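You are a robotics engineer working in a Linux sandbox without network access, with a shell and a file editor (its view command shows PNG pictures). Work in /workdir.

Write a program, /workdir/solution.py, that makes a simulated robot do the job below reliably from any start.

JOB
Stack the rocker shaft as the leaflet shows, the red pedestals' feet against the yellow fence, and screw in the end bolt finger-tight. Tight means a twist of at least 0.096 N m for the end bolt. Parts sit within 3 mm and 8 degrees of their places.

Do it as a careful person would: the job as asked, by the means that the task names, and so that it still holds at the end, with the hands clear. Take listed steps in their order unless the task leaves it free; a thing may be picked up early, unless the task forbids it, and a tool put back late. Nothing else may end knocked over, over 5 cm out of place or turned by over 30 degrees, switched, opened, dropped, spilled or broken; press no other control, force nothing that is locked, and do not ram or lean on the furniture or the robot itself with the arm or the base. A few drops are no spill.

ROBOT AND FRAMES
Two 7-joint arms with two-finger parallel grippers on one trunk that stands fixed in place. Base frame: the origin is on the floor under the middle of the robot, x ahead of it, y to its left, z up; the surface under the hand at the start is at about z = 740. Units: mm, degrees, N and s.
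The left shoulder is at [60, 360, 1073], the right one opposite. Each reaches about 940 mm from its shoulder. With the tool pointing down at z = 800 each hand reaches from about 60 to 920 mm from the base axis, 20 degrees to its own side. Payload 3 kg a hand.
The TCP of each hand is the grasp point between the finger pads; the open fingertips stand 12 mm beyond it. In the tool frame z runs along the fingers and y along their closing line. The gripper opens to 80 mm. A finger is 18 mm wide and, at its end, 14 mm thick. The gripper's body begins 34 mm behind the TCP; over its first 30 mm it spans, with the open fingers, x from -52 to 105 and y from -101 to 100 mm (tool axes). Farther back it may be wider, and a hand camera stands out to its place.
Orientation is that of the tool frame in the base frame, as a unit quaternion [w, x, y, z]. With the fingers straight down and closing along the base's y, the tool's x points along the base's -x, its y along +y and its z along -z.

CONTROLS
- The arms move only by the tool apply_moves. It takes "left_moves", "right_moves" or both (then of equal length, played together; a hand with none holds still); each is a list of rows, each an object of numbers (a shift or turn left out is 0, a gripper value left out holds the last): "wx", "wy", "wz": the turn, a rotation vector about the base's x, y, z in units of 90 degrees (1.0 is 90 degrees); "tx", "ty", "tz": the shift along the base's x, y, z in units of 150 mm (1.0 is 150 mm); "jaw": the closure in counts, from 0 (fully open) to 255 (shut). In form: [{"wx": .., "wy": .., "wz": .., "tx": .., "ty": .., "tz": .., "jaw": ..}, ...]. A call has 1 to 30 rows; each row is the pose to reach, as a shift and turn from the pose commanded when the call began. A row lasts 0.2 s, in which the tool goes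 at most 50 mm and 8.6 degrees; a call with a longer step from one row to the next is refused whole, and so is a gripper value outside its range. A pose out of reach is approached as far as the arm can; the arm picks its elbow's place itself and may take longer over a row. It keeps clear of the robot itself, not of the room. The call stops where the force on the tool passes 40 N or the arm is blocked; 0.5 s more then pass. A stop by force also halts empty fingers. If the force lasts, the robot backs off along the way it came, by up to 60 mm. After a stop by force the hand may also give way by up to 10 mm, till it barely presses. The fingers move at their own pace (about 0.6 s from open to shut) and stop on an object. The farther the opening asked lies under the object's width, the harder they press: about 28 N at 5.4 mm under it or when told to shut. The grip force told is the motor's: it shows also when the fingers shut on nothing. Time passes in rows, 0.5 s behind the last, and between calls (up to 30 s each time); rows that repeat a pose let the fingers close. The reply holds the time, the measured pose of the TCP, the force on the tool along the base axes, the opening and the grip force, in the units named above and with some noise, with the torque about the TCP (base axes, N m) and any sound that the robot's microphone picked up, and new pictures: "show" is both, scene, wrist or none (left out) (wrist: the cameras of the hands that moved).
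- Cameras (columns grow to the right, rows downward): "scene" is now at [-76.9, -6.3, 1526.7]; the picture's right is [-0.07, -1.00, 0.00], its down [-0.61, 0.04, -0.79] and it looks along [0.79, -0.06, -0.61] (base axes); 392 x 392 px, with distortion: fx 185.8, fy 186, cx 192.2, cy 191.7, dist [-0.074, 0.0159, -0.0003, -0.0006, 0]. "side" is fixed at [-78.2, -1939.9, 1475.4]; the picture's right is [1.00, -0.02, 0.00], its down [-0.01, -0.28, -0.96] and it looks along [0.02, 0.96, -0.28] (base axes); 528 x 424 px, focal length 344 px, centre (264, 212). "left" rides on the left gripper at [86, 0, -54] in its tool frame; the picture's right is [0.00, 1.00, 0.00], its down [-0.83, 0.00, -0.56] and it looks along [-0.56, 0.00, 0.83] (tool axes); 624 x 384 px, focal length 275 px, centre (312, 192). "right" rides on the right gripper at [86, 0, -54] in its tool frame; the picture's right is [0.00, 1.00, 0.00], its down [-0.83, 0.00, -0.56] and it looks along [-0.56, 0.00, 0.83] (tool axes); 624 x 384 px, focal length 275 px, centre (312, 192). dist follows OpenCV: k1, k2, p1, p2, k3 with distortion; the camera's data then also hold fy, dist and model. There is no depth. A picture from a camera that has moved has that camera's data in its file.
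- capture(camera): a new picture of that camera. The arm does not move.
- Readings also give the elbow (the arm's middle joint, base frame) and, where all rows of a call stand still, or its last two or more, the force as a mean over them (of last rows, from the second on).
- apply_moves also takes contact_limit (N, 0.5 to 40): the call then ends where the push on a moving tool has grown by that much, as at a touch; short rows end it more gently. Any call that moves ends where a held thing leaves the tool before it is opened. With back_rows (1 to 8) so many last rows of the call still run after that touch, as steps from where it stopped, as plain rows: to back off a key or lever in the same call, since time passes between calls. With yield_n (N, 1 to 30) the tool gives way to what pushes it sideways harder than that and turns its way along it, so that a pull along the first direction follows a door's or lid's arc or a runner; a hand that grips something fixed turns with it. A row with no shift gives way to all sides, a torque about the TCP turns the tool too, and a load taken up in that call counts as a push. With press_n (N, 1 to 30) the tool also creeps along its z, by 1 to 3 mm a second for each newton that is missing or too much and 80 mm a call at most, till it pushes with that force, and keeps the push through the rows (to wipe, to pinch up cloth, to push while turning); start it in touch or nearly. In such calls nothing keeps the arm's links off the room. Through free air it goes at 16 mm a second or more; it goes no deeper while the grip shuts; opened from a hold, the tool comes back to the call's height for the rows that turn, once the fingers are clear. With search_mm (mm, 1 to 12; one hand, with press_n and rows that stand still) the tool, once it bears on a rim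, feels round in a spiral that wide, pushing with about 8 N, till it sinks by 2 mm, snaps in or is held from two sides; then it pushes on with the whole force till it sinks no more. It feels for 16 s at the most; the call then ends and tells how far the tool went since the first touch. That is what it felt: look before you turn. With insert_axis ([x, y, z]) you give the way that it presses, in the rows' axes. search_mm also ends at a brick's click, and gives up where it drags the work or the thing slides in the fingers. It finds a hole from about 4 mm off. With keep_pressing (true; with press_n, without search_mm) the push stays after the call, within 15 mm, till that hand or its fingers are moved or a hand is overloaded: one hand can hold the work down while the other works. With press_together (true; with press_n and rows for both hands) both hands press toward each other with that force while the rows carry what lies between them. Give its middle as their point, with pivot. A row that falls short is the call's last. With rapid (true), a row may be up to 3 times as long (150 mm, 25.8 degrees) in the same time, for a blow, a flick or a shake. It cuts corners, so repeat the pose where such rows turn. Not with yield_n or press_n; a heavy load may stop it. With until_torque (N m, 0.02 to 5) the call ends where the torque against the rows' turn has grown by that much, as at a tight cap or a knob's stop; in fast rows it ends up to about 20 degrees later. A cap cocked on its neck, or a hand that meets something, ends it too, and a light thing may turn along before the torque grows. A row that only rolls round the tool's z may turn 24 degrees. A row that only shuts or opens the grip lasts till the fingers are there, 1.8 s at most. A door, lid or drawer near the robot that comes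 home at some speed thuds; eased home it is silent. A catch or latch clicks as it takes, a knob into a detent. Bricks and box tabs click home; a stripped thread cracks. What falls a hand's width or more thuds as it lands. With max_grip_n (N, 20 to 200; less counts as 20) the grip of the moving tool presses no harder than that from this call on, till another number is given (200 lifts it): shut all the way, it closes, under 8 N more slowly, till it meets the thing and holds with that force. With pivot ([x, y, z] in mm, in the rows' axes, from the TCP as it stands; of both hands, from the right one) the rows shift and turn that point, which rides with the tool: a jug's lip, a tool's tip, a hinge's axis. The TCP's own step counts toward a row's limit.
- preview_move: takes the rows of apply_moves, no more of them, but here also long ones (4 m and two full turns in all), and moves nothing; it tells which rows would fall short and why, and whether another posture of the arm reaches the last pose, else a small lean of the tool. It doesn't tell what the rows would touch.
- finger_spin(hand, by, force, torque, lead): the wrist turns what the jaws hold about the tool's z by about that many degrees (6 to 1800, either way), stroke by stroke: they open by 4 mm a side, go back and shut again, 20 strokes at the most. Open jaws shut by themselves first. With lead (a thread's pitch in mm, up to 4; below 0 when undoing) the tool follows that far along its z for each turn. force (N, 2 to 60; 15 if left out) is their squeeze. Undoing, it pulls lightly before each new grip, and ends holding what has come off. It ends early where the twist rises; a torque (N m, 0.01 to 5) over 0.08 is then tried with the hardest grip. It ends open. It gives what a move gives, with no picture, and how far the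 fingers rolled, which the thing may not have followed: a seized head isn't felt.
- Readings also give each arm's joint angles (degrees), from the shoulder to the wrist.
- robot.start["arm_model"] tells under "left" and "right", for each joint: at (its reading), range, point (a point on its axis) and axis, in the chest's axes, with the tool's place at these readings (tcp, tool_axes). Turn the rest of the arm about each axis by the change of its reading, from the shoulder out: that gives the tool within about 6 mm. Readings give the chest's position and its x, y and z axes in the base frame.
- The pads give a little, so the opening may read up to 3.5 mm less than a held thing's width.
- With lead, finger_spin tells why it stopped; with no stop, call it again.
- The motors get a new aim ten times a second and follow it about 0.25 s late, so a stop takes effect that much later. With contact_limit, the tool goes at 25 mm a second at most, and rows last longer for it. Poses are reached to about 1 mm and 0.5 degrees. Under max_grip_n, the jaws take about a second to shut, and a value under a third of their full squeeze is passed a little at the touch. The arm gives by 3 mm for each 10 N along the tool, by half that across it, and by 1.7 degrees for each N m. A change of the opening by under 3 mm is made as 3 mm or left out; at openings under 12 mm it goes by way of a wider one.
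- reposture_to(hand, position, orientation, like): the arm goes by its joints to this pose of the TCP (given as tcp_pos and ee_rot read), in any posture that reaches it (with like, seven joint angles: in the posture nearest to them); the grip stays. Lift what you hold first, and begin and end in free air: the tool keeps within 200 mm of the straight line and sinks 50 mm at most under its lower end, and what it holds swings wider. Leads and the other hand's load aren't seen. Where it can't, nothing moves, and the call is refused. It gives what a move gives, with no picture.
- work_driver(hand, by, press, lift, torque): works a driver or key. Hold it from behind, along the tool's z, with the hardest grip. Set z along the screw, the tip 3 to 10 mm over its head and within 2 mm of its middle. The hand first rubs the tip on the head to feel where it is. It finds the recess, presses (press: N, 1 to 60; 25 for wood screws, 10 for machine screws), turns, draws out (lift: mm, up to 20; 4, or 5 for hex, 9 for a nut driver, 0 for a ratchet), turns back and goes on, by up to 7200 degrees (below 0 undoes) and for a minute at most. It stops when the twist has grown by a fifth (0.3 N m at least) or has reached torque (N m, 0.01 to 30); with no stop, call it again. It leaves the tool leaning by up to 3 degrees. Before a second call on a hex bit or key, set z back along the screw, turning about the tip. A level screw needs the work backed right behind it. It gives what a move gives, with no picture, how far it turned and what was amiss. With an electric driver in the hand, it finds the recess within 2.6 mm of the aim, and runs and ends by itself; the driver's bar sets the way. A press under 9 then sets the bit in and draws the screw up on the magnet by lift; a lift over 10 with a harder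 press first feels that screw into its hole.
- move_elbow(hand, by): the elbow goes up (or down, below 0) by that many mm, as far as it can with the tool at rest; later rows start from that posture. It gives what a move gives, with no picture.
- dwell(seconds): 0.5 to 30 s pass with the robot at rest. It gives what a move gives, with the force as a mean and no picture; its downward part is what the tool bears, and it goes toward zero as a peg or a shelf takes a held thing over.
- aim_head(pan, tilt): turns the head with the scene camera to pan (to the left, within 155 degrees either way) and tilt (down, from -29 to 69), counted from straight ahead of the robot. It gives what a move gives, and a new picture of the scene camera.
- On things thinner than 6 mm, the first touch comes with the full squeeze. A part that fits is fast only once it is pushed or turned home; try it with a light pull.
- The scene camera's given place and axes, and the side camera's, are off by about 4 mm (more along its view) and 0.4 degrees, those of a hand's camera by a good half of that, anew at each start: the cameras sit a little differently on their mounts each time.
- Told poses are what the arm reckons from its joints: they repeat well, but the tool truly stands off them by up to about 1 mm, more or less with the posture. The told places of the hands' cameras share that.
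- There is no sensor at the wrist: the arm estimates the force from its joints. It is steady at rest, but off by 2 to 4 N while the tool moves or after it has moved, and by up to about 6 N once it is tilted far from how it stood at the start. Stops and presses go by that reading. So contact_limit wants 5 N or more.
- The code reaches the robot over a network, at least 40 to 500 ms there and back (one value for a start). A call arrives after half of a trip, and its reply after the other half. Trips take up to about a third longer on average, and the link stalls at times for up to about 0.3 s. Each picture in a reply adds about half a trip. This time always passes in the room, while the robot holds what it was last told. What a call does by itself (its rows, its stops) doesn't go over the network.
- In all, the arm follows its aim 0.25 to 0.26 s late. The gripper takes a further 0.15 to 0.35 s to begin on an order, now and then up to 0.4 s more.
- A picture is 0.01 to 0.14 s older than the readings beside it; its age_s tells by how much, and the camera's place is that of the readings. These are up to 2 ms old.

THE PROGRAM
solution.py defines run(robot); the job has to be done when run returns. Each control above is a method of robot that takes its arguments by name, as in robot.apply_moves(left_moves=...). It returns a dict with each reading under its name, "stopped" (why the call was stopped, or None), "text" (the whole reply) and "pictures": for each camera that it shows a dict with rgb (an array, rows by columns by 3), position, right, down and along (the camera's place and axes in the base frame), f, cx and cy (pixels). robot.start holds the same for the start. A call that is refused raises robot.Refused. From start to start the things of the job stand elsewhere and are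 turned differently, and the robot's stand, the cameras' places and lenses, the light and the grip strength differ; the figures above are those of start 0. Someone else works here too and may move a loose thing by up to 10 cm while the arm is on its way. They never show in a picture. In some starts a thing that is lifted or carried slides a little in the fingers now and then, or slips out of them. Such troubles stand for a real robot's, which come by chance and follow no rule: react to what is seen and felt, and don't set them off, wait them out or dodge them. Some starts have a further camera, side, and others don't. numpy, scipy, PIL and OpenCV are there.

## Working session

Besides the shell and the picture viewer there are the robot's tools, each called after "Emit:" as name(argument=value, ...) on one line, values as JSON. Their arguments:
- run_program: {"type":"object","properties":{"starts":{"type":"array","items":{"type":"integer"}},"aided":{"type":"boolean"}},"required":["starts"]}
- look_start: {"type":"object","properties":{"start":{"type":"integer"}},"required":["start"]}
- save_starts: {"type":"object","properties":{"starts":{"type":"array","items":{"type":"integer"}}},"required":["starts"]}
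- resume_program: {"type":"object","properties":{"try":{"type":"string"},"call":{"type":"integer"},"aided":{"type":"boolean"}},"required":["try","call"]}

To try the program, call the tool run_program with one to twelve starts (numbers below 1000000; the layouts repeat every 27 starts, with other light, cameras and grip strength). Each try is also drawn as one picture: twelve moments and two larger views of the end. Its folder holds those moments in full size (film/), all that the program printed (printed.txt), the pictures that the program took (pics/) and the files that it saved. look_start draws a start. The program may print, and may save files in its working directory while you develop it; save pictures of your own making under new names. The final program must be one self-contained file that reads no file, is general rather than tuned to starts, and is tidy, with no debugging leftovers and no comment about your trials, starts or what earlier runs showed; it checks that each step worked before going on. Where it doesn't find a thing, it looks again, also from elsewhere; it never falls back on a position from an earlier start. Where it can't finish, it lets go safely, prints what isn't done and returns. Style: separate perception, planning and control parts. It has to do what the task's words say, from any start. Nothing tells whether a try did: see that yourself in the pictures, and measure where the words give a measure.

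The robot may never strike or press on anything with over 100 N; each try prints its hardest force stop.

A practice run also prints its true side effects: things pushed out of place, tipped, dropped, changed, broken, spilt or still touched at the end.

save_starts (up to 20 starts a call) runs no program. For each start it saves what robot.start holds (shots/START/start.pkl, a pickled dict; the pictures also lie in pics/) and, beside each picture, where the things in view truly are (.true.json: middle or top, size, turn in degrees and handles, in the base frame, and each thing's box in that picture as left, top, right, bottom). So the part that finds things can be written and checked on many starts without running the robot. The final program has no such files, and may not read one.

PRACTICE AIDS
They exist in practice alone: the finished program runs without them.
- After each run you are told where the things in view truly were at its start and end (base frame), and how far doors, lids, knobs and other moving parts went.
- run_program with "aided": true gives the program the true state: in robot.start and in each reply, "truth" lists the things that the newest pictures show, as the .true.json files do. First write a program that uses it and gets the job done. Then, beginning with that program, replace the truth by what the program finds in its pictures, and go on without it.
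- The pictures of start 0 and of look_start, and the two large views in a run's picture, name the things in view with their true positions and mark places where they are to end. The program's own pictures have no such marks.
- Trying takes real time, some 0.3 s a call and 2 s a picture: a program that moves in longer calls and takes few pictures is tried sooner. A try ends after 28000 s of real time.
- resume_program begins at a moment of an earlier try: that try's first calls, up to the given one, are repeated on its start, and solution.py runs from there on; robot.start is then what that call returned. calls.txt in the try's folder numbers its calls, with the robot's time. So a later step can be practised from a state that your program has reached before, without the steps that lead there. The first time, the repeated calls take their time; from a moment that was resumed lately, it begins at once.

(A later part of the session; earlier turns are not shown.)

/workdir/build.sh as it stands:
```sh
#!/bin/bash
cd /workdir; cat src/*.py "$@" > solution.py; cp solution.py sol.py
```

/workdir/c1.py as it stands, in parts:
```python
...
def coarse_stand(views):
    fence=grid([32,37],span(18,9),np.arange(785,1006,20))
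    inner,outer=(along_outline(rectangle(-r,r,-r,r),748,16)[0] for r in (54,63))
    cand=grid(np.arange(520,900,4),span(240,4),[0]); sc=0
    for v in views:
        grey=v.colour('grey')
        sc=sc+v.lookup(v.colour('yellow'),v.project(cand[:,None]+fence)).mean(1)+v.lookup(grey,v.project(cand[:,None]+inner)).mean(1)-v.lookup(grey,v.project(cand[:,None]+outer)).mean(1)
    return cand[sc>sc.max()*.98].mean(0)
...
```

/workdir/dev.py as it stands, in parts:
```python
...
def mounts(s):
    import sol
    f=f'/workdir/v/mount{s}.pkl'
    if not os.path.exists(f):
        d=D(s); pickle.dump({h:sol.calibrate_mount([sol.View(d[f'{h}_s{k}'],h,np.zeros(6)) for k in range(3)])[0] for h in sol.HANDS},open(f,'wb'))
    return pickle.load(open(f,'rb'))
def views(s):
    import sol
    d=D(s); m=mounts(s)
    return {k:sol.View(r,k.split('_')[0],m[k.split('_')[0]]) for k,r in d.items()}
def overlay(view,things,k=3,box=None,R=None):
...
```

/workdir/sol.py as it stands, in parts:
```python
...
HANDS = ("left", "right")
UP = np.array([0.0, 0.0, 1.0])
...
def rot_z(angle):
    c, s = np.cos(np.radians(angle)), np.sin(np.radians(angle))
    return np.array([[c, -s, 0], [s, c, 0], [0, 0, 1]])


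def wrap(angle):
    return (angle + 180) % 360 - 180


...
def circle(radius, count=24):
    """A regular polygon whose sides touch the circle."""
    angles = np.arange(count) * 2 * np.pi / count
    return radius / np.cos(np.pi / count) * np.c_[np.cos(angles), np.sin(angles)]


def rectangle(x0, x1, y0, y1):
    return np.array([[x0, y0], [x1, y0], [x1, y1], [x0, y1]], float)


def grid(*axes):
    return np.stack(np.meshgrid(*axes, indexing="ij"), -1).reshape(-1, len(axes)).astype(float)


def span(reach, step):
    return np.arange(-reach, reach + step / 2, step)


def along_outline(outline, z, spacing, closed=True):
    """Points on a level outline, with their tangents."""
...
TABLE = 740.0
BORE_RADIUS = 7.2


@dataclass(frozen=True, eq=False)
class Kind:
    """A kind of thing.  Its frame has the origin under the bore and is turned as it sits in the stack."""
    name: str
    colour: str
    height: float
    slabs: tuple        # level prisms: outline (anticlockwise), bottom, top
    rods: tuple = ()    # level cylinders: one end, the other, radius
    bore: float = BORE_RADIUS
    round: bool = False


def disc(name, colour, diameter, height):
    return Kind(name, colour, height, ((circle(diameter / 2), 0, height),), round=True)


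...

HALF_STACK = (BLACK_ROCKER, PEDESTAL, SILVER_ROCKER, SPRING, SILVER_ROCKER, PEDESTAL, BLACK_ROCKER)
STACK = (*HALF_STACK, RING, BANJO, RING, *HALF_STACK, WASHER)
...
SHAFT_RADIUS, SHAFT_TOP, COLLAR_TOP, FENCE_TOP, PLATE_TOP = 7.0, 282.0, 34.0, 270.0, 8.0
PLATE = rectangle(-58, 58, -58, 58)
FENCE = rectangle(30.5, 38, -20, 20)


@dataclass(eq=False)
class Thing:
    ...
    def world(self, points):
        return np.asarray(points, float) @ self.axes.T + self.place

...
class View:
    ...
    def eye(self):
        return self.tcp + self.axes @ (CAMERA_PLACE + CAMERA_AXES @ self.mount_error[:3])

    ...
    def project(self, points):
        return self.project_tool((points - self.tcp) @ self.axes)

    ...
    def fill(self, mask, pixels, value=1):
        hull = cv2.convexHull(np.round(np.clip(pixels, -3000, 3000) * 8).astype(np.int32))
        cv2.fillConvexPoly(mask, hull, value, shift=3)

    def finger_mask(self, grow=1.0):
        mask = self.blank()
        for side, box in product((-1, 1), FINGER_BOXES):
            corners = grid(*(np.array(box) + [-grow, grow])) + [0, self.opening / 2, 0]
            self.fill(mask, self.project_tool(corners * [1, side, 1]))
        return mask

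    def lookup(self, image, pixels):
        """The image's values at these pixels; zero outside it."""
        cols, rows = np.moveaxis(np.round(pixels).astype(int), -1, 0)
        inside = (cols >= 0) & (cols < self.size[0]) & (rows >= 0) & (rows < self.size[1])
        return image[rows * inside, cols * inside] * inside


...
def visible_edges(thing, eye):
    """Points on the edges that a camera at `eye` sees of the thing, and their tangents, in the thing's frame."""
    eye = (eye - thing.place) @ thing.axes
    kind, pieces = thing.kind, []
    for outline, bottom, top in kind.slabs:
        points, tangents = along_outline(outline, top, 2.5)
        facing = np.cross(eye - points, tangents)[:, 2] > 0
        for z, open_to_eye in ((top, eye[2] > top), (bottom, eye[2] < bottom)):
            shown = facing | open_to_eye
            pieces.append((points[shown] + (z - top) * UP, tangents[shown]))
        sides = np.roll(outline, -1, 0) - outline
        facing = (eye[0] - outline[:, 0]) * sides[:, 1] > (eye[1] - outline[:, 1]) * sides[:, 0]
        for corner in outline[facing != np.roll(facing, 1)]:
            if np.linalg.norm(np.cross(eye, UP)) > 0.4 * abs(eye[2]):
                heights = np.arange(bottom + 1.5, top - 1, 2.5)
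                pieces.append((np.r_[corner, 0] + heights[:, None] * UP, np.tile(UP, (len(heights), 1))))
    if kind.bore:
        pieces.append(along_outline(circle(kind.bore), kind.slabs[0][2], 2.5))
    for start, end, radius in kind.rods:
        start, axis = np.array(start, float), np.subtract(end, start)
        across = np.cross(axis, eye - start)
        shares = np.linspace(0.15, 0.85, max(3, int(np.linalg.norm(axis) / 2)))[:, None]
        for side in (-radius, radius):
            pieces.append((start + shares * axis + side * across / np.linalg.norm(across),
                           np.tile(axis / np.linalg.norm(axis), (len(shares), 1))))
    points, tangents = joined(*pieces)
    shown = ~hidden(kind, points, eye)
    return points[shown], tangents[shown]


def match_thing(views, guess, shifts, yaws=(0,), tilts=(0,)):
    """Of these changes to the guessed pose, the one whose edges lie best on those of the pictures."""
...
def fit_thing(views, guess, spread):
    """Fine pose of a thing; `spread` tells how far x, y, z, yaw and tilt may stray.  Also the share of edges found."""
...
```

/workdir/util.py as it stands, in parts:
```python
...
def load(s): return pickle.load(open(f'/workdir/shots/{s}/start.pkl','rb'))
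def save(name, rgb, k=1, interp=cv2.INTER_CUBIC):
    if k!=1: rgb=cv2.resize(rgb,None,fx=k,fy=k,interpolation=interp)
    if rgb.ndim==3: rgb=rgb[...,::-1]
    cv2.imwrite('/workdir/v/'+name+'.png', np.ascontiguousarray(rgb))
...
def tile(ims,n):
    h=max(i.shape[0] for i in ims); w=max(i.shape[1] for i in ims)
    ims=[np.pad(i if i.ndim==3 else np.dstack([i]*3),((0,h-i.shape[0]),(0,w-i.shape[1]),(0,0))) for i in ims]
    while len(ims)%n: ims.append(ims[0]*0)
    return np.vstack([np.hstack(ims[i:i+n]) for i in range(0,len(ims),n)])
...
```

View /workdir/v/a.png

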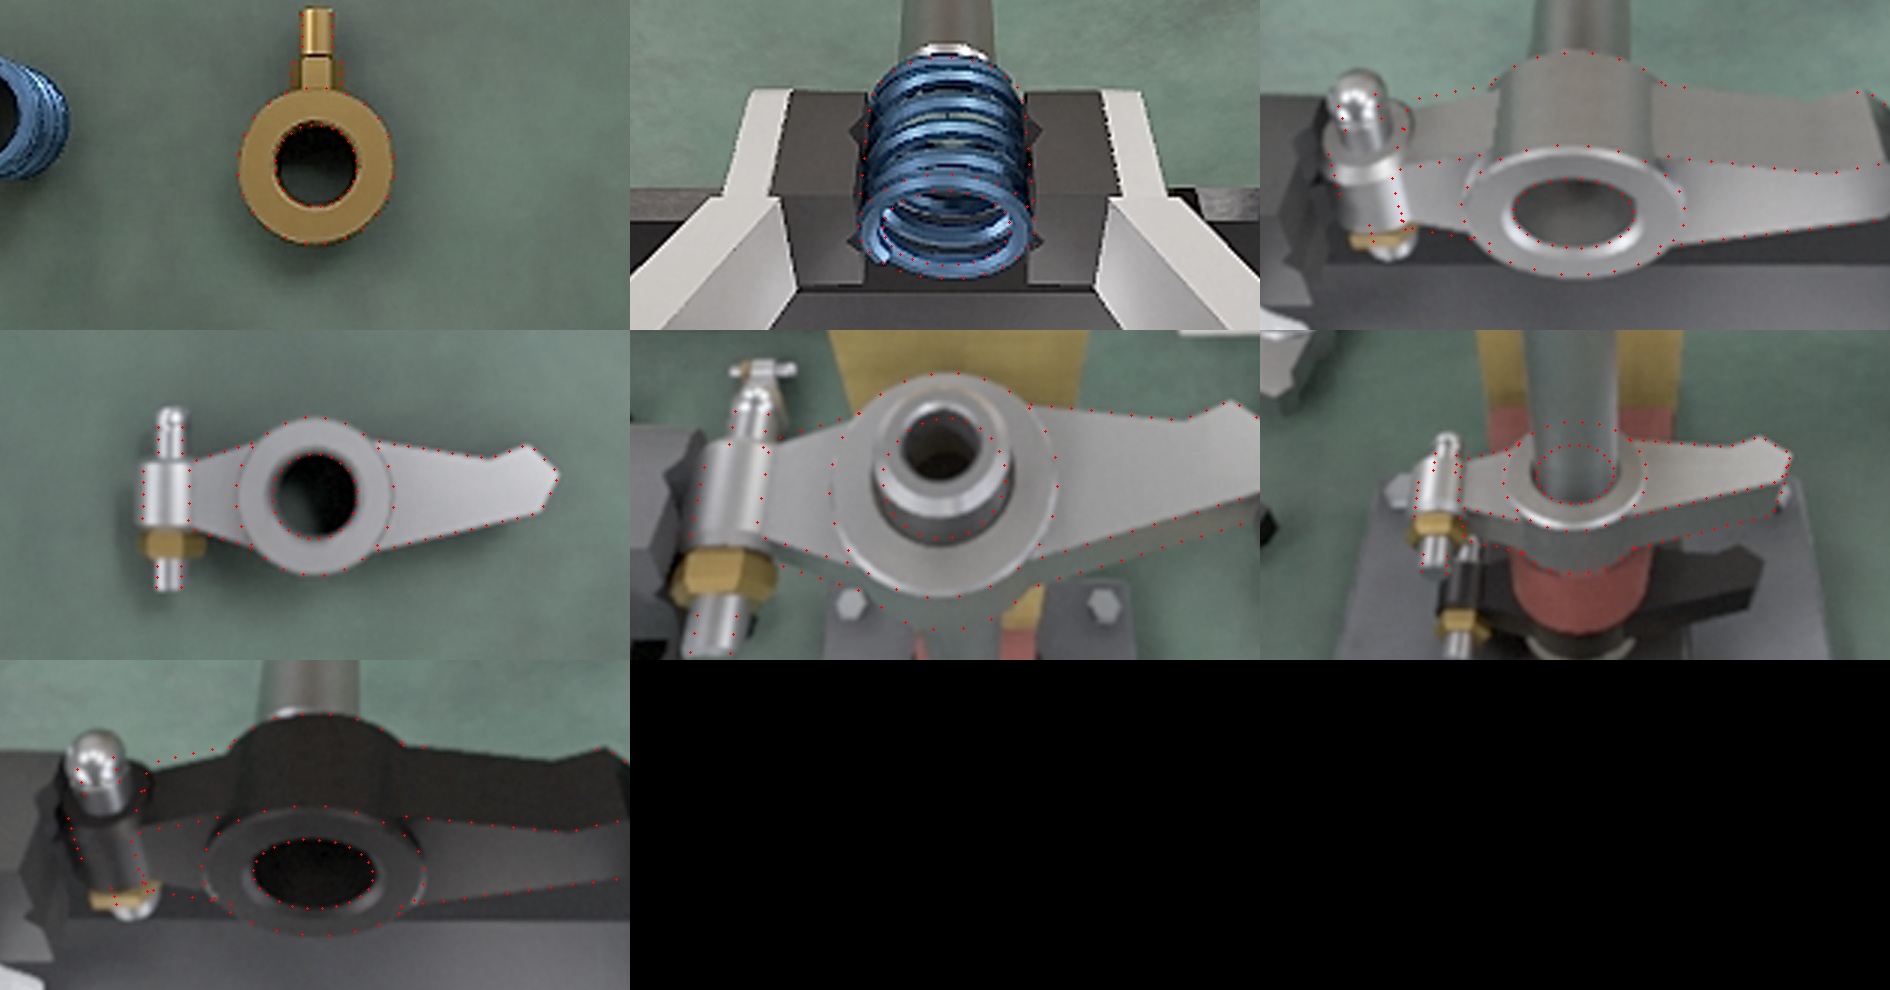

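```bash
cd /workdir && python3 - <<'E'
s=open('/workdir/src/b_parts.py').read()
a=s.index('def disc('); b=s.index('HALF_STACK =')
s=s[:a]+'''def disc(name, colour, radius, height, chamfer, bore=BORE_RADIUS):
    return Kind(name, colour, height, ((circle(radius), chamfer, height - chamfer),), bore=bore, round=True)


ROCKER_TAIL = np.array([[-8.8, -9], [-2.2, -35.8], [3.9, -38.9], [8.6, -33.9], [6.2, -27.6], [9, -9]])
ROCKER_ARM = np.array([[8.7, 9], [5.2, 20], [-5.2, 20], [-8.7, 9]])
ROCKER_RODS = (((-5.5, 24, 7), (5.5, 24, 7), 4.4), ((6, 24, 7), (14, 24, 7), 2), ((-16, 24, 7), (-11, 24, 7), 2),
               ((-10.5, 24, 7), (-6, 24, 7), 4.8))
PEDESTAL_NOSE = 13 * np.array([[np.cos(angle), np.sin(angle)] for angle in np.radians(np.linspace(104, 256, 11))])

BLACK_ROCKER = Kind("black rocker", "any", 14, ((circle(12.45), 0.8, 13.2), (ROCKER_TAIL, 2.2, 11.8), (ROCKER_ARM, 2.7, 11.3)),
                    ROCKER_RODS, bore=6.8)
SILVER_ROCKER = replace(BLACK_ROCKER, name="silver rocker")
PEDESTAL = Kind("red pedestal", "red", 18, ((np.r_[PEDESTAL_NOSE, [[23, -19], [30, -19], [30, 19], [23, 19]]], 0, 18),))
BANJO = Kind("brass banjo", "brass", 10, ((circle(13.45), 0.7, 9.3),),
             (((-19, 0, 5), (-14, 0, 5), 4.4), ((-28.5, 0, 5), (-20, 0, 5), 2.8)))
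SPRING = disc("blue spring", "blue", 10.3, 20, 1.2, 7.4)
RING = disc("copper ring", "copper", 11.5, 5, 0.7)
WASHER = disc("black washer", "grey", 14, 4, 0.5)
BOLT = Kind("end bolt", "grey", 22, ((circle(12), 10, 12), (circle(8.5, 6), 12, 22)), (((0, 0, 0), (0, 0, 9), 4),), bore=0)
RACK = Kind("rack", "wood", 14, ((rectangle(-24, 24, -97, 97), 0, 14),), bore=0)
PEGS = np.array([[0, y, 24.0] for y in (-75, -25, 25, 75)])  # where the rack carries a part

'''+s[b:]
s=s.replace("BORE_RADIUS = 7.2","BORE_RADIUS = 7.1")
s=s.replace('''FENCE = rectangle(30.5, 38, -20, 20)
''','''FENCE = rectangle(30.5, 38, -20, 20)
SHAFT_END = Kind("shaft", "grey", 0, ((circle(SHAFT_RADIUS), -1.3, -1.2),), (((0, 0, -30), (0, 0, -2), SHAFT_RADIUS),), bore=4.2)
STAND = Kind("stand", "grey", FENCE_TOP, ((PLATE, 0, PLATE_TOP), (FENCE, PLATE_TOP, FENCE_TOP)), bore=0)
''')
open('/workdir/src/b_parts.py','w').write(s)
E
./build.sh; cat > t6.py <<'E'
from dev import *
from sol import *
from util import ortho
import c1x
ims=[]
for s in range(27):
    V=views(s); out=[]
    for h in HANDS:
        S=c1x.coarse_stand([V[f'{h}_s{k}'] for k in range(3)]); vs=[V[h+'_t0'],V[h+'_t1']]
        m,sc=match_thing(vs,Thing(SHAFT_END,np.r_[S[:2],1022]),grid(span(8,.5),span(8,.5),span(2,1))); g,sh=fit_thing(vs,m,(3,3,3,.01,.01))
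        out.append('%s %s %.2f %.2f'%(S[:2].round(),g.place,sc,sh))
    st,sh=fit_thing([V[k] for k in ('right_s1','right_s2','right_t1','left_s1')],Thing(STAND,np.r_[g.place[:2],740]),(1,1,1,3,.01))
    print(s,*out,'yaw %.1f %.2f'%(st.yaw,sh))
    if s in (3,7): ims+=[overlay(v,[g],5,R=(40,40)) for v in vs]; last=[overlay(V[k],[st],2)[:600,100:900] for k in ('right_s1','right_t1')]
save('a',np.vstack([tile(ims,4),tile(last,2)]))
E
(echo "from sol import *"; sed -n 2,10p c1.py) > c1x.py; python3 t6.py
```

```text
Traceback (most recent call last):
  File "/workdir/t6.py", line 4, in <module>
    import c1x
  File "/workdir/c1x.py", line 10
    def run(robot):
                   ^
IndentationError: expected an indented block after function definition on line 10
```

```bash
cd /workdir && sed -i '$d' c1x.py && python3 t6.py
```

```text
0 [710.   0.] [ 709.81   -0.36 1022.19] 0.65 0.70 [708.   0.] [ 709.77   -0.41 1022.01] 0.72 0.79 yaw 0.7 0.44
1 [760. -48.] [ 759.78  -50.49 1021.7 ] 0.66 0.62 [760. -52.] [ 759.67  -50.34 1022.27] 0.70 0.71 yaw -0.2 0.44
2 [712. -48.] [ 710.26  -49.44 1021.22] 0.67 0.72 [708. -52.] [ 709.72  -50.66 1021.91] 0.69 0.71 yaw 1.5 0.41
3 [708.   0.] [ 709.47   -0.6  1022.3 ] 0.61 0.64 [712.   0.] [ 709.99   -0.4  1021.86] 0.66 0.65 yaw -0.5 0.38
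4 [660. 100.] [ 659.77   99.62 1022.44] 0.56 0.50 [660.  98.] [ 659.95   99.87 1022.41] 0.65 0.70 yaw 0.2 0.42
5 [660. -98.] [ 659.25 -100.63 1022.3 ] 0.62 0.70 [ 660. -100.] [ 660.08 -100.38 1022.81] 0.65 0.68 yaw 0.4 0.36
6 [708. -96.] [ 709.25 -100.86 1021.69] 0.66 0.72 [ 708. -100.] [ 709.31 -100.65 1021.66] 0.69 0.67 yaw -0.0 0.45
7 [710. -98.] [ 708.55 -100.9  1020.78] 0.66 0.64 [ 708. -100.] [ 709.82 -100.55 1021.99] 0.70 0.63 yaw -0.2 0.43
8 [660.   0.] [ 659.97   -0.17 1021.59] 0.62 0.57 [660.   0.] [ 659.71   -0.03 1022.  ] 0.60 0.51 yaw -0.6 0.36
9 [712. -96.] [ 710.76 -100.43 1024.72] 0.61 0.43 [ 710. -100.] [ 709.85 -100.25 1023.14] 0.71 0.74 yaw -0.4 0.46
10 [712.  52.] [ 710.04   49.83 1022.66] 0.69 0.71 [708.  46.] [ 709.89   49.82 1022.3 ] 0.67 0.67 yaw 0.4 0.44
11 [660. -48.] [ 659.57  -50.26 1022.3 ] 0.64 0.68 [660. -50.] [ 659.65  -50.1  1022.1 ] 0.71 0.77 yaw 0.3 0.50
12 [660.   0.] [ 659.96   -0.67 1022.6 ] 0.60 0.53 [660.  -2.] [ 660.     -0.33 1022.52] 0.63 0.74 yaw -0.5 0.40
13 [708.   0.] [ 709.84   -0.1  1022.21] 0.72 0.79 [708.   0.] [ 709.35   -0.31 1022.13] 0.67 0.57 yaw -0.5 0.31
14 [712.  50.] [ 710.05   49.67 1022.71] 0.68 0.74 [712.  48.] [ 709.88   49.9  1021.63] 0.66 0.63 yaw -1.3 0.39
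15 [708.   0.] [ 709.41    0.4  1022.21] 0.64 0.68 [708.   0.] [ 709.84    0.21 1022.08] 0.68 0.75 yaw -0.3 0.35
16 [660.   0.] [ 659.6    -0.42 1022.05] 0.62 0.66 [660.   0.] [ 659.95   -0.13 1022.06] 0.67 0.67 yaw -0.3 0.44
17 [709. -47.] [ 709.68  -50.3  1021.67] 0.57 0.65 [708. -52.] [ 709.34  -50.4  1020.91] 0.66 0.70 yaw 0.1 0.44
18 [712.  52.] [ 710.24   50.54 1022.83] 0.68 0.72 [708.  48.] [ 709.31   50.48 1022.01] 0.68 0.64 yaw 0.1 0.44
19 [660.   0.] [ 659.64   -0.23 1022.34] 0.62 0.64 [660.   0.] [ 660.23   -0.48 1022.23] 0.70 0.80 yaw 0.5 0.46
20 [660.   0.] [ 660.22    0.07 1022.32] 0.71 0.74 [660.   0.] [ 660.06    0.03 1022.37] 0.71 0.76 yaw 0.0 0.41
21 [712. -96.] [ 709.93  -99.6  1021.77] 0.67 0.64 [ 708. -100.] [ 708.99  -99.95 1021.96] 0.68 0.68 yaw 0.1 0.41
22 [660. 100.] [ 659.67   99.04 1022.91] 0.70 0.71 [660.  96.] [ 659.54  100.11 1021.96] 0.72 0.72 yaw 0.2 0.47
23 [660. -48.] [ 659.69  -50.38 1022.3 ] 0.68 0.63 [660. -50.] [ 659.45  -50.13 1021.95] 0.71 0.61 yaw -0.2 0.44
24 [760. -50.] [ 760.03  -49.97 1022.37] 0.57 0.58 [760. -52.] [ 759.84  -50.22 1021.9 ] 0.66 0.67 yaw -0.2 0.37
25 [712. -46.] [ 710.64  -50.14 1022.95] 0.61 0.60 [710. -48.] [ 709.93  -50.3  1021.76] 0.67 0.72 yaw -0.1 0.40
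26 [708. -96.] [ 709.73 -100.37 1021.26] 0.55 0.56 [ 708. -100.] [ 709.39  -99.99 1023.22] 0.65 0.68 yaw -0.0 0.43
```

View /workdir/v/a.png

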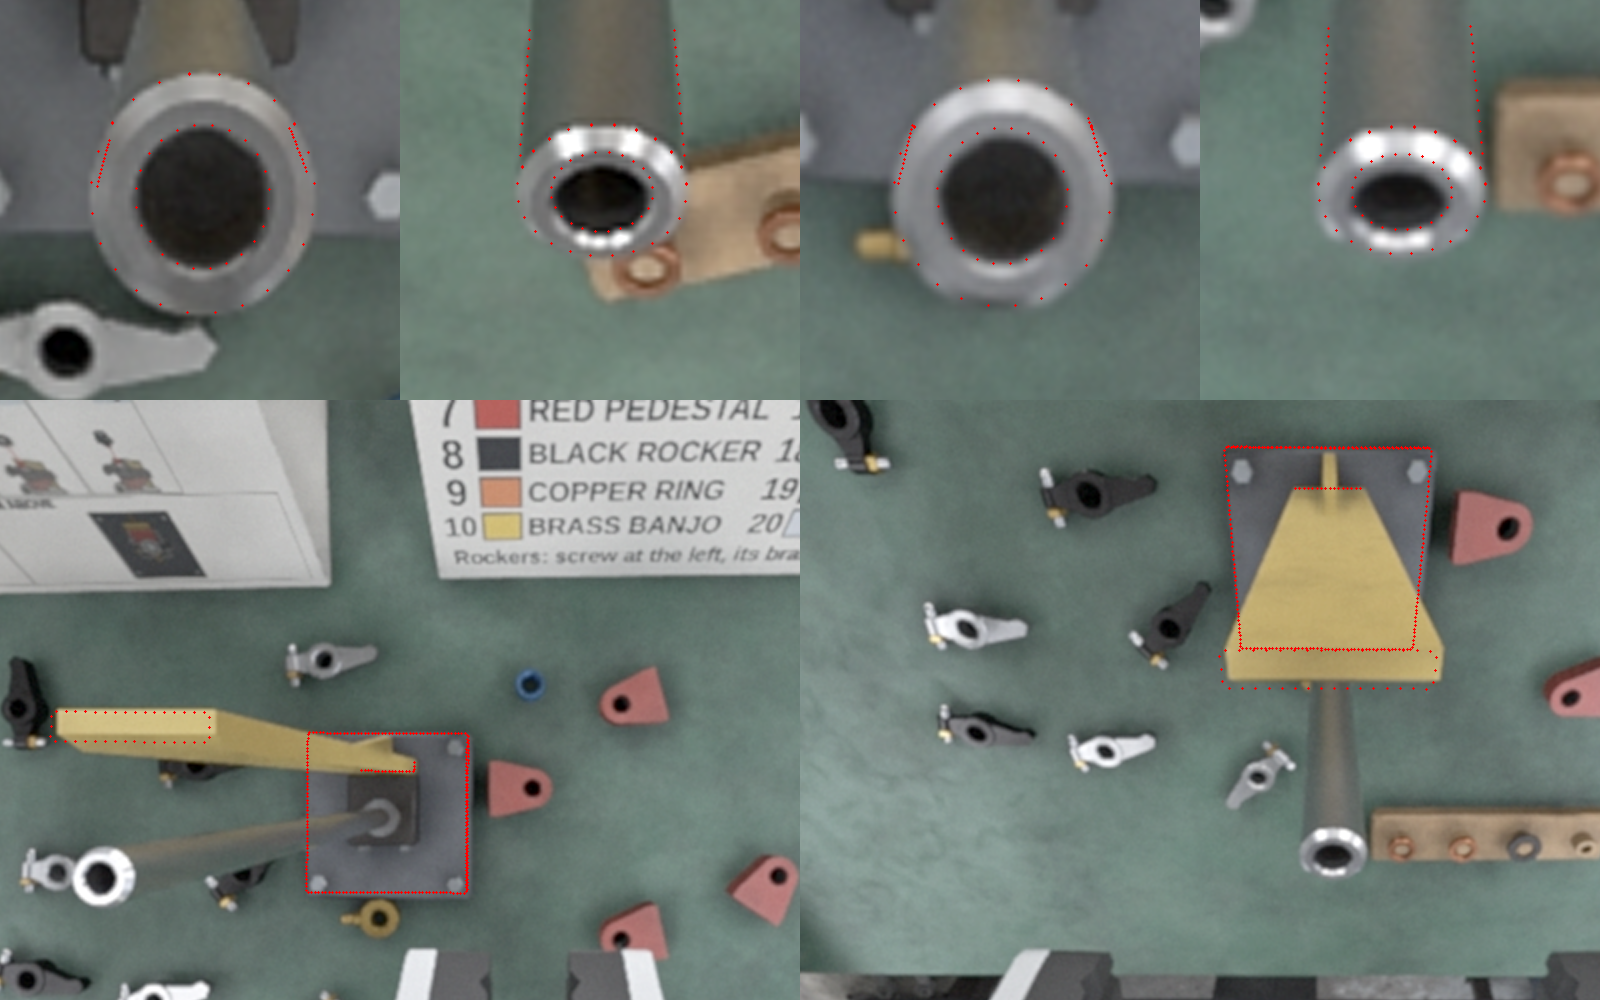

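```bash
cd /workdir && python3 - <<'E'
s=open('/workdir/src/d_fit.py').read()
s=s.replace("""        for corner in outline[facing != np.roll(facing, 1)]:
            if np.linalg.norm(np.cross(eye, UP)) > 0.4 * abs(eye[2]):
                heights = np.arange(bottom + 1.5, top - 1, 2.5)
""","""        for corner in outline[facing != np.roll(facing, 1)]:
            if (top - bottom) * np.linalg.norm(eye[:2] - corner) > 3 * abs(eye[2]):
                heights = np.arange(bottom + 1.5, top - 1, max(2.5, (top - bottom) / 30))
""")
open('/workdir/src/d_fit.py','w').write(s)
s=open('/workdir/src/b_parts.py').read()
s=s.replace("rectangle(-58, 58, -58, 58)","rectangle(-59, 59, -59, 59)").replace("bore=4.2)","bore=4.0)")
s=s.replace("(FENCE, PLATE_TOP, FENCE_TOP))","(FENCE, PLATE_TOP, FENCE_TOP - 1))")
s=s.replace('''SHAFT_END =''','''BLOCK = rectangle(-28, 30, -28, 28)
GUSSET, GUSSET_TOP = rectangle(38, 59, -4, 4), 80.0
LEAFLET_HEIGHT, LEAFLET_LEAN = 275.0, 0.48  # it leans back by this much for each mm up
SHAFT_END =''')
s+='''

@dataclass
class Scene:
    """What is known of the table."""
    stand: Thing
    leaflets: np.ndarray                        # points along their feet
    things: list = field(default_factory=list)  # what lies about
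    stack: list = field(default_factory=list)   # what sits on the shaft

    @property
    def seat(self):
        return TABLE + COLLAR_TOP + sum(thing.kind.height for thing in self.stack)
'''
open('/workdir/src/b_parts.py','w').write(s)
E
cat > src/e_find.py <<'E'

# ======================================================================================================
# Perception: finding the stand and the things on the table
# ======================================================================================================

MAP_CORNER, MAP_SHAPE, MAP_CELL = np.array([270.0, -720.0]), (500, 960), 1.5


def prism(outline, bottom, top):
    return np.vstack([np.c_[outline, np.full(len(outline), z)] for z in (bottom, top)])


def find_stand(views):
    """The stand to within a few mm, by its yellow fence and its grey plate; None if the views don't show it."""
    fence = grid([32, 37], span(18, 9), np.arange(45, FENCE_TOP, 20))
    inner, outer = (along_outline(PLATE * scale, PLATE_TOP, 16)[0] for scale in (0.92, 1.08))
    colours = [(view.colour("yellow"), view.colour("grey")) for view in views]

    def scores(places, yaw):
        def seen(view, image, points):
            return view.lookup(image, view.project(places[:, None] + points @ rot_z(yaw).T)).mean(1)
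        return np.mean([seen(view, yellow, fence) + seen(view, grey, inner) - seen(view, grey, outer)
                        for view, (yellow, grey) in zip(views, colours)], 0)

    places = grid(np.arange(450, 920, 5), span(350, 5), [TABLE])
    places = places[scores(places, 0).argmax()] + grid(span(24, 2), span(24, 2), [0])
    yaws = span(30, 3)
    table = np.array([scores(places, yaw) for yaw in yaws])
    turn, place = np.unravel_index(table.argmax(), table.shape)
    return Thing(STAND, places[place], yaws[turn]) if table.max() > 0.4 else None


def find_shaft_end(views, stand):
    """The middle of the shaft's end face, from close views; None if they don't show it."""
    guess = Thing(SHAFT_END, stand.place + SHAFT_TOP * UP)
    guess, score = match_thing(views, guess, grid(span(8, 0.5), span(8, 0.5), span(3, 1)))
    return fit_thing(views, guess, (3, 3, 3, 0.01, 0.01))[0].place if score > 0.4 else None


def map_cells(places):
    return (np.asarray(places)[..., :2] - MAP_CORNER) / MAP_CELL


def paint(mask, outline, value=1):
    cv2.fillPoly(mask, [np.round(outline[:, ::-1] * 8).astype(np.int32)], value, shift=3)


def footprint(kind):
    """Outlines that together cover what a thing hides of the table."""
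    boxes = [rectangle(min(a[0], b[0]), max(a[0], b[0]), a[1] - r, a[1] + r) for a, b, r in kind.rods if a[2] == b[2]]
    return [outline for outline, _, _ in kind.slabs] + boxes


def grown(mask, reach):
    return cv2.distanceTransform((mask == 0).astype(np.uint8), cv2.DIST_L2, 5) * MAP_CELL <= reach


class TableMap:
    """Several views laid onto level planes, in which they agree only on what truly is at that height."""

    def __init__(self, views, stand, stacked):
        self.views, self.stand = views, stand
        self.blind = [view.finger_mask(2) for view in views]
        tall = (prism(FENCE * 1.08, 0, FENCE_TOP + 3), prism(circle(SHAFT_RADIUS + 2), 0, SHAFT_TOP + 3),
                prism(rectangle(-16, 30, -40, 30), COLLAR_TOP, COLLAR_TOP + stacked) * bool(stacked))
        for (view, blind), corners in product(zip(views, self.blind), tall):
            view.fill(blind, view.project(stand.world(corners)))

    def layers(self, image_of, z):
        """For each view its image as it lies on the plane at height z; nan where the view shows nothing."""
        layers = []
        for view, blind in zip(self.views, self.blind):
            places = np.c_[view.eye[:2] + rectangle(-30, 30, -30, 30), np.full(4, z)]
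            warp = cv2.getPerspectiveTransform(map_cells(places)[:, ::-1].astype(np.float32), view.project(places).astype(np.float32))
            image = np.where(blind, np.nan, image_of(view)).astype(np.float32)
            layers.append(cv2.warpPerspective(image, warp, MAP_SHAPE[::-1], borderValue=np.nan,
                                              flags=cv2.INTER_LINEAR | cv2.WARP_INVERSE_MAP))
        return np.sort(layers, 0)

    def agreed(self, image_of, z, share):
        """The value that this share of the views, of those that see the place, stays under."""
        layers = self.layers(image_of, z)
        rank = np.maximum(np.isfinite(layers).sum(0, keepdims=True) - 1, 0) * share
        low, high = (np.take_along_axis(layers, step(rank).astype(int), 0)[0] for step in (np.floor, np.ceil))
        return np.nan_to_num((low + high) / 2)

    def colour(self, name, z):
        return self.agreed(lambda view: view.colour(name), z, 0.2 if name == "any" else 0.5)

    def sample(self, image_of, points):
        """For each view that sees most of these points, the median of its image there."""
        values = []
        for view, blind in zip(self.views, self.blind):
            pixels = view.project(points)
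            seen = view.lookup(blind == 0, pixels)
            if seen.mean() > 0.6:
                values.append(np.median(view.lookup(image_of(view), pixels)[seen]))
        return np.array(values)


def template(kind, yaw):
    """Weights that sum up a colour map over the thing, less the same over a band round it."""
    reach = int((max(np.linalg.norm(outline, axis=1).max() for outline in footprint(kind)) + 9) / MAP_CELL)
    body, bore = (np.zeros((2 * reach + 1,) * 2, np.uint8) for _ in range(2))
    for outline in footprint(kind):
        paint(body, outline @ rot_z(yaw)[:2, :2].T / MAP_CELL + reach)
    if kind.bore:
        paint(bore, circle(kind.bore - 1) / MAP_CELL + reach)
    inside = ~grown(1 - body, 1.6) & (bore == 0) | (body > 0) & (bore == 0) & kind.round
    band = grown(body, 7) & ~grown(body, 1.6)
    return (inside / inside.sum() - band / band.sum()).astype(np.float32)


def search(image, kind, z, allowed, least):
    """The places in a colour map where a thing of this kind may lie, best first, with their scores."""
    yaws = [0] if kind.round or kind is BOLT else np.arange(0, 180 if kind is RACK else 360, 3 if kind is RACK else 6)
    best, best_yaw = np.zeros(MAP_SHAPE, np.float32), np.zeros(MAP_SHAPE)
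    for yaw in yaws:
        score = cv2.filter2D(image, -1, template(kind, yaw), borderType=cv2.BORDER_REPLICATE)
        best_yaw[score > best] = yaw
        best = np.maximum(best, score)
    peaks = np.argwhere((best == cv2.dilate(best, np.ones((9, 9)))) & (best > least) & allowed)
    found = [(best[tuple(cell)], Thing(kind, np.r_[MAP_CORNER + MAP_CELL * cell, z], wrap(best_yaw[tuple(cell)])))
             for cell in peaks]
    return sorted(found, key=lambda pair: -pair[0])


def find_leaflets(solid, stand):
    """Points along the feet of the leaflets: where something large begins behind the stand."""
    first = int(map_cells(stand.place)[0] + 70 / MAP_CELL)
    large = cv2.morphologyEx(cv2.medianBlur((solid[first:] > 0.5).astype(np.uint8), 5), cv2.MORPH_OPEN, np.ones((33, 45)))
    columns = [column for column in range(0, MAP_SHAPE[1], 3) if large[:, column].any() and not large[0, column]]
    return np.array([MAP_CORNER + MAP_CELL * np.array([first + large[:, column].argmax(), column])
                     for column in columns]).reshape(-1, 2)
E
./build.sh; cat > t7.py <<'E'
from dev import *
from sol import *
import time,sys
from multiprocessing import Pool
def one(s):
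    V=views(s); t0=time.time(); o=[]
    st=find_stand([V[f'left_s{k}'] for k in range(3)]); e=find_shaft_end([V['left_t0'],V['left_t1']],st); y0=st.yaw
    st.place[:2]=e[:2]; vs=list(V.values()); st=match_thing(vs,st,np.zeros((1,3)),span(5,1))[0]; st,sh=fit_thing(vs,st,(1,1,1,3,.01))
    M=TableMap(vs,st,0); t1=time.time(); lf=find_leaflets(M.colour('any',740),st)
    o.append(f'{s} {st.place[:2].round()} yaw {y0} {st.yaw:.1f} leaf {lf[:,0].min()-st.place[0]:.0f}')
    pickle.dump((st,lf),open(f'v/stand{s}.pkl','wb'))
    ok=np.ones(MAP_SHAPE,bool); ok[int(map_cells([lf[:,0].min()+30,0])[0]):]=False
    for K,z,zz,n in ((BLACK_ROCKER,752,740,8),(PEDESTAL,758,740,4),(SPRING,756,740,2),(BANJO,749,740,1),(BOLT,753,740,1),(RACK,754,740,1)):
        f=search(M.colour(K.colour,z),K,zz,ok,.2); g=[]
        for sc,t in f:
            if all(np.linalg.norm(t.place-u.place)>(25 if K is not RACK else 100) for _,u in g): g.append((sc,t))
        o.append('%s %.2f/%.2f'%(K.name.split()[-1][:3],g[n-1][0] if len(g)>=n else 0,g[n][0] if len(g)>n else 0))
    return ' '.join(o)+' t %.1f %.1f'%(t1-t0,time.time()-t1)
cv2.setNumThreads(1)
with Pool(2) as p:
    for l in p.imap(one,range(27)): print(l)
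E
export OMP_NUM_THREADS=1; time python3 t7.py
```

```text
0 [710.  -0.] yaw 0.0 -0.4 leaf 178 roc 0.83/0.72 ped 0.90/0.62 spr 0.66/0.00 ban 0.96/0.50 bol 0.96/0.74 rac 0.71/0.00 t 3.4 8.5
1 [761. -51.] yaw 0.0 -0.1 leaf 147 roc 0.78/0.62 ped 0.84/0.58 spr 0.76/0.00 ban 0.84/0.47 bol 0.86/0.69 rac 0.73/0.00 t 3.7 8.9
2 [710. -50.] yaw 0.0 0.4 leaf 155 roc 0.73/0.72 ped 0.83/0.62 spr 0.59/0.00 ban 0.92/0.46 bol 0.96/0.68 rac 0.78/0.00 t 2.9 7.1
3 [710.  -0.] yaw 0.0 -0.1 leaf 161 roc 0.75/0.73 ped 0.79/0.52 spr 0.64/0.00 ban 0.93/0.47 bol 0.87/0.70 rac 0.72/0.00 t 2.4 6.7
4 [660. 100.] yaw 0.0 0.0 leaf 172 roc 0.79/0.63 ped 0.73/0.55 spr 0.69/0.00 ban 0.90/0.46 bol 0.87/0.67 rac 0.73/0.00 t 2.2 7.2
5 [ 660. -101.] yaw 0.0 0.0 leaf 174 roc 0.83/0.60 ped 0.79/0.00 spr 0.49/0.00 ban 0.96/0.51 bol 0.89/0.68 rac 0.76/0.00 t 2.2 7.0
6 [ 709. -101.] yaw 0.0 -0.3 leaf 149 roc 0.76/0.71 ped 0.80/0.63 spr 0.60/0.00 ban 0.94/0.50 bol 0.95/0.71 rac 0.68/0.00 t 2.9 8.1
7 [ 710. -101.] yaw 0.0 -0.0 leaf 161 roc 0.80/0.68 ped 0.81/0.65 spr 0.59/0.00 ban 0.97/0.49 bol 0.87/0.69 rac 0.76/0.00 t 2.6 7.7
8 [661.   0.] yaw 0.0 -0.7 leaf 88 roc 0.64/0.60 ped 0.77/0.00 spr 0.52/0.00 ban 0.83/0.47 bol 0.84/0.71 rac 0.70/0.00 t 3.0 7.0
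9 [ 711. -100.] yaw 0.0 -0.1 leaf 99 roc 0.73/0.72 ped 0.80/0.75 spr 0.54/0.00 ban 0.94/0.50 bol 0.96/0.69 rac 0.72/0.00 t 3.0 9.0
10 [711.  50.] yaw 0.0 0.2 leaf 152 roc 0.79/0.71 ped 0.86/0.00 spr 0.64/0.00 ban 0.94/0.48 bol 0.88/0.70 rac 0.81/0.00 t 2.4 6.8
11 [660. -50.] yaw 0.0 0.1 leaf 177 roc 0.81/0.62 ped 0.82/0.64 spr 0.58/0.00 ban 0.95/0.52 bol 0.88/0.66 rac 0.70/0.00 t 3.0 9.0
12 [660.  -1.] yaw 0.0 -0.2 leaf 175 roc 0.68/0.63 ped 0.77/0.00 spr 0.63/0.00 ban 0.96/0.46 bol 0.94/0.71 rac 0.71/0.00 t 2.5 6.9
13 [710.   0.] yaw 0.0 -0.0 leaf 139 roc 0.69/0.68 ped 0.74/0.55 spr 0.66/0.00 ban 0.85/0.48 bol 0.90/0.70 rac 0.76/0.22 t 3.1 9.2
14 [711.  50.] yaw 0.0 -0.1 leaf 137 roc 0.82/0.69 ped 0.86/0.00 spr 0.58/0.00 ban 0.94/0.47 bol 0.82/0.69 rac 0.80/0.00 t 2.5 7.8
15 [709.   0.] yaw 0.0 0.1 leaf 173 roc 0.74/0.73 ped 0.80/0.72 spr 0.71/0.00 ban 0.83/0.50 bol 0.77/0.70 rac 0.71/0.00 t 3.2 9.3
16 [661.  -0.] yaw 0.0 0.1 leaf 173 roc 0.68/0.61 ped 0.81/0.00 spr 0.57/0.00 ban 0.81/0.46 bol 0.82/0.67 rac 0.78/0.00 t 3.1 9.3
17 [710. -50.] yaw 0.0 0.2 leaf 172 roc 0.80/0.71 ped 0.82/0.62 spr 0.72/0.00 ban 0.93/0.52 bol 0.84/0.67 rac 0.86/0.22 t 3.3 9.2
18 [709.  50.] yaw 0.0 0.0 leaf 96 roc 0.70/0.69 ped 0.77/0.00 spr 0.65/0.00 ban 0.95/0.50 bol 0.82/0.69 rac 0.75/0.00 t 3.1 8.4
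19 [660.  -0.] yaw 0.0 0.1 leaf 171 roc 0.77/0.63 ped 0.83/0.00 spr 0.62/0.00 ban 0.98/0.48 bol 0.95/0.68 rac 0.71/0.00 t 3.3 9.4
20 [661.  -0.] yaw 0.0 -0.0 leaf 139 roc 0.78/0.62 ped 0.87/0.67 spr 0.74/0.00 ban 0.59/0.49 bol 0.91/0.72 rac 0.66/0.00 t 2.8 9.4
21 [ 710. -100.] yaw 0.0 -0.2 leaf 82 roc 0.74/0.74 ped 0.78/0.00 spr 0.00/0.00 ban 0.90/0.50 bol 0.71/0.69 rac 0.75/0.00 t 3.3 9.1
22 [660.  99.] yaw 0.0 0.0 leaf 165 roc 0.81/0.61 ped 0.88/0.65 spr 0.65/0.00 ban 0.55/0.47 bol 0.80/0.72 rac 0.64/0.00 t 3.2 9.4
23 [661. -51.] yaw 0.0 -0.1 leaf 173 roc 0.78/0.70 ped 0.92/0.00 spr 0.64/0.00 ban 0.95/0.51 bol 0.87/0.70 rac 0.75/0.00 t 3.2 9.2
24 [759. -50.] yaw 0.0 0.0 leaf 157 roc 0.77/0.72 ped 0.80/0.00 spr 0.73/0.00 ban 0.98/0.51 bol 0.94/0.69 rac 0.68/0.00 t 3.1 9.5
25 [711. -49.] yaw 0.0 0.4 leaf 162 roc 0.81/0.70 ped 0.80/0.00 spr 0.63/0.00 ban 0.96/0.48 bol 0.88/0.66 rac 0.75/0.23 t 3.2 7.9
26 [ 710. -101.] yaw 0.0 -0.2 leaf 160 roc 0.84/0.75 ped 0.84/0.66 spr 0.69/0.00 ban 0.58/0.51 bol 0.88/0.70 rac 0.62/0.00 t 3.2 7.2
real	2m34.813s
user	4m55.315s
sys	0m8.727s
```

```bash
cd /workdir && cat > t8.py <<'E'
from dev import *
from sol import *
import sys
ims=[]
for s in map(int,sys.argv[1:]):
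    V=views(s); st,lf=pickle.load(open(f'v/stand{s}.pkl','rb')); M=TableMap(list(V.values()),st,0)
    rgb=np.dstack([M.agreed(lambda v:v.rgb[...,c],754,.5) for c in range(3)]); a=M.colour('any',752)
    for p in lf: rgb[tuple(map_cells(p).astype(int))]=(255,0,0)
    ims+=[rgb.astype(np.uint8)[::-1,::-1][:450,120:900],(a*255).astype(np.uint8)[::-1,::-1][:450,120:900]]
save('a',tile(ims,2))
E
python3 t8.py 8 21 18
```

```text
(no output)
```

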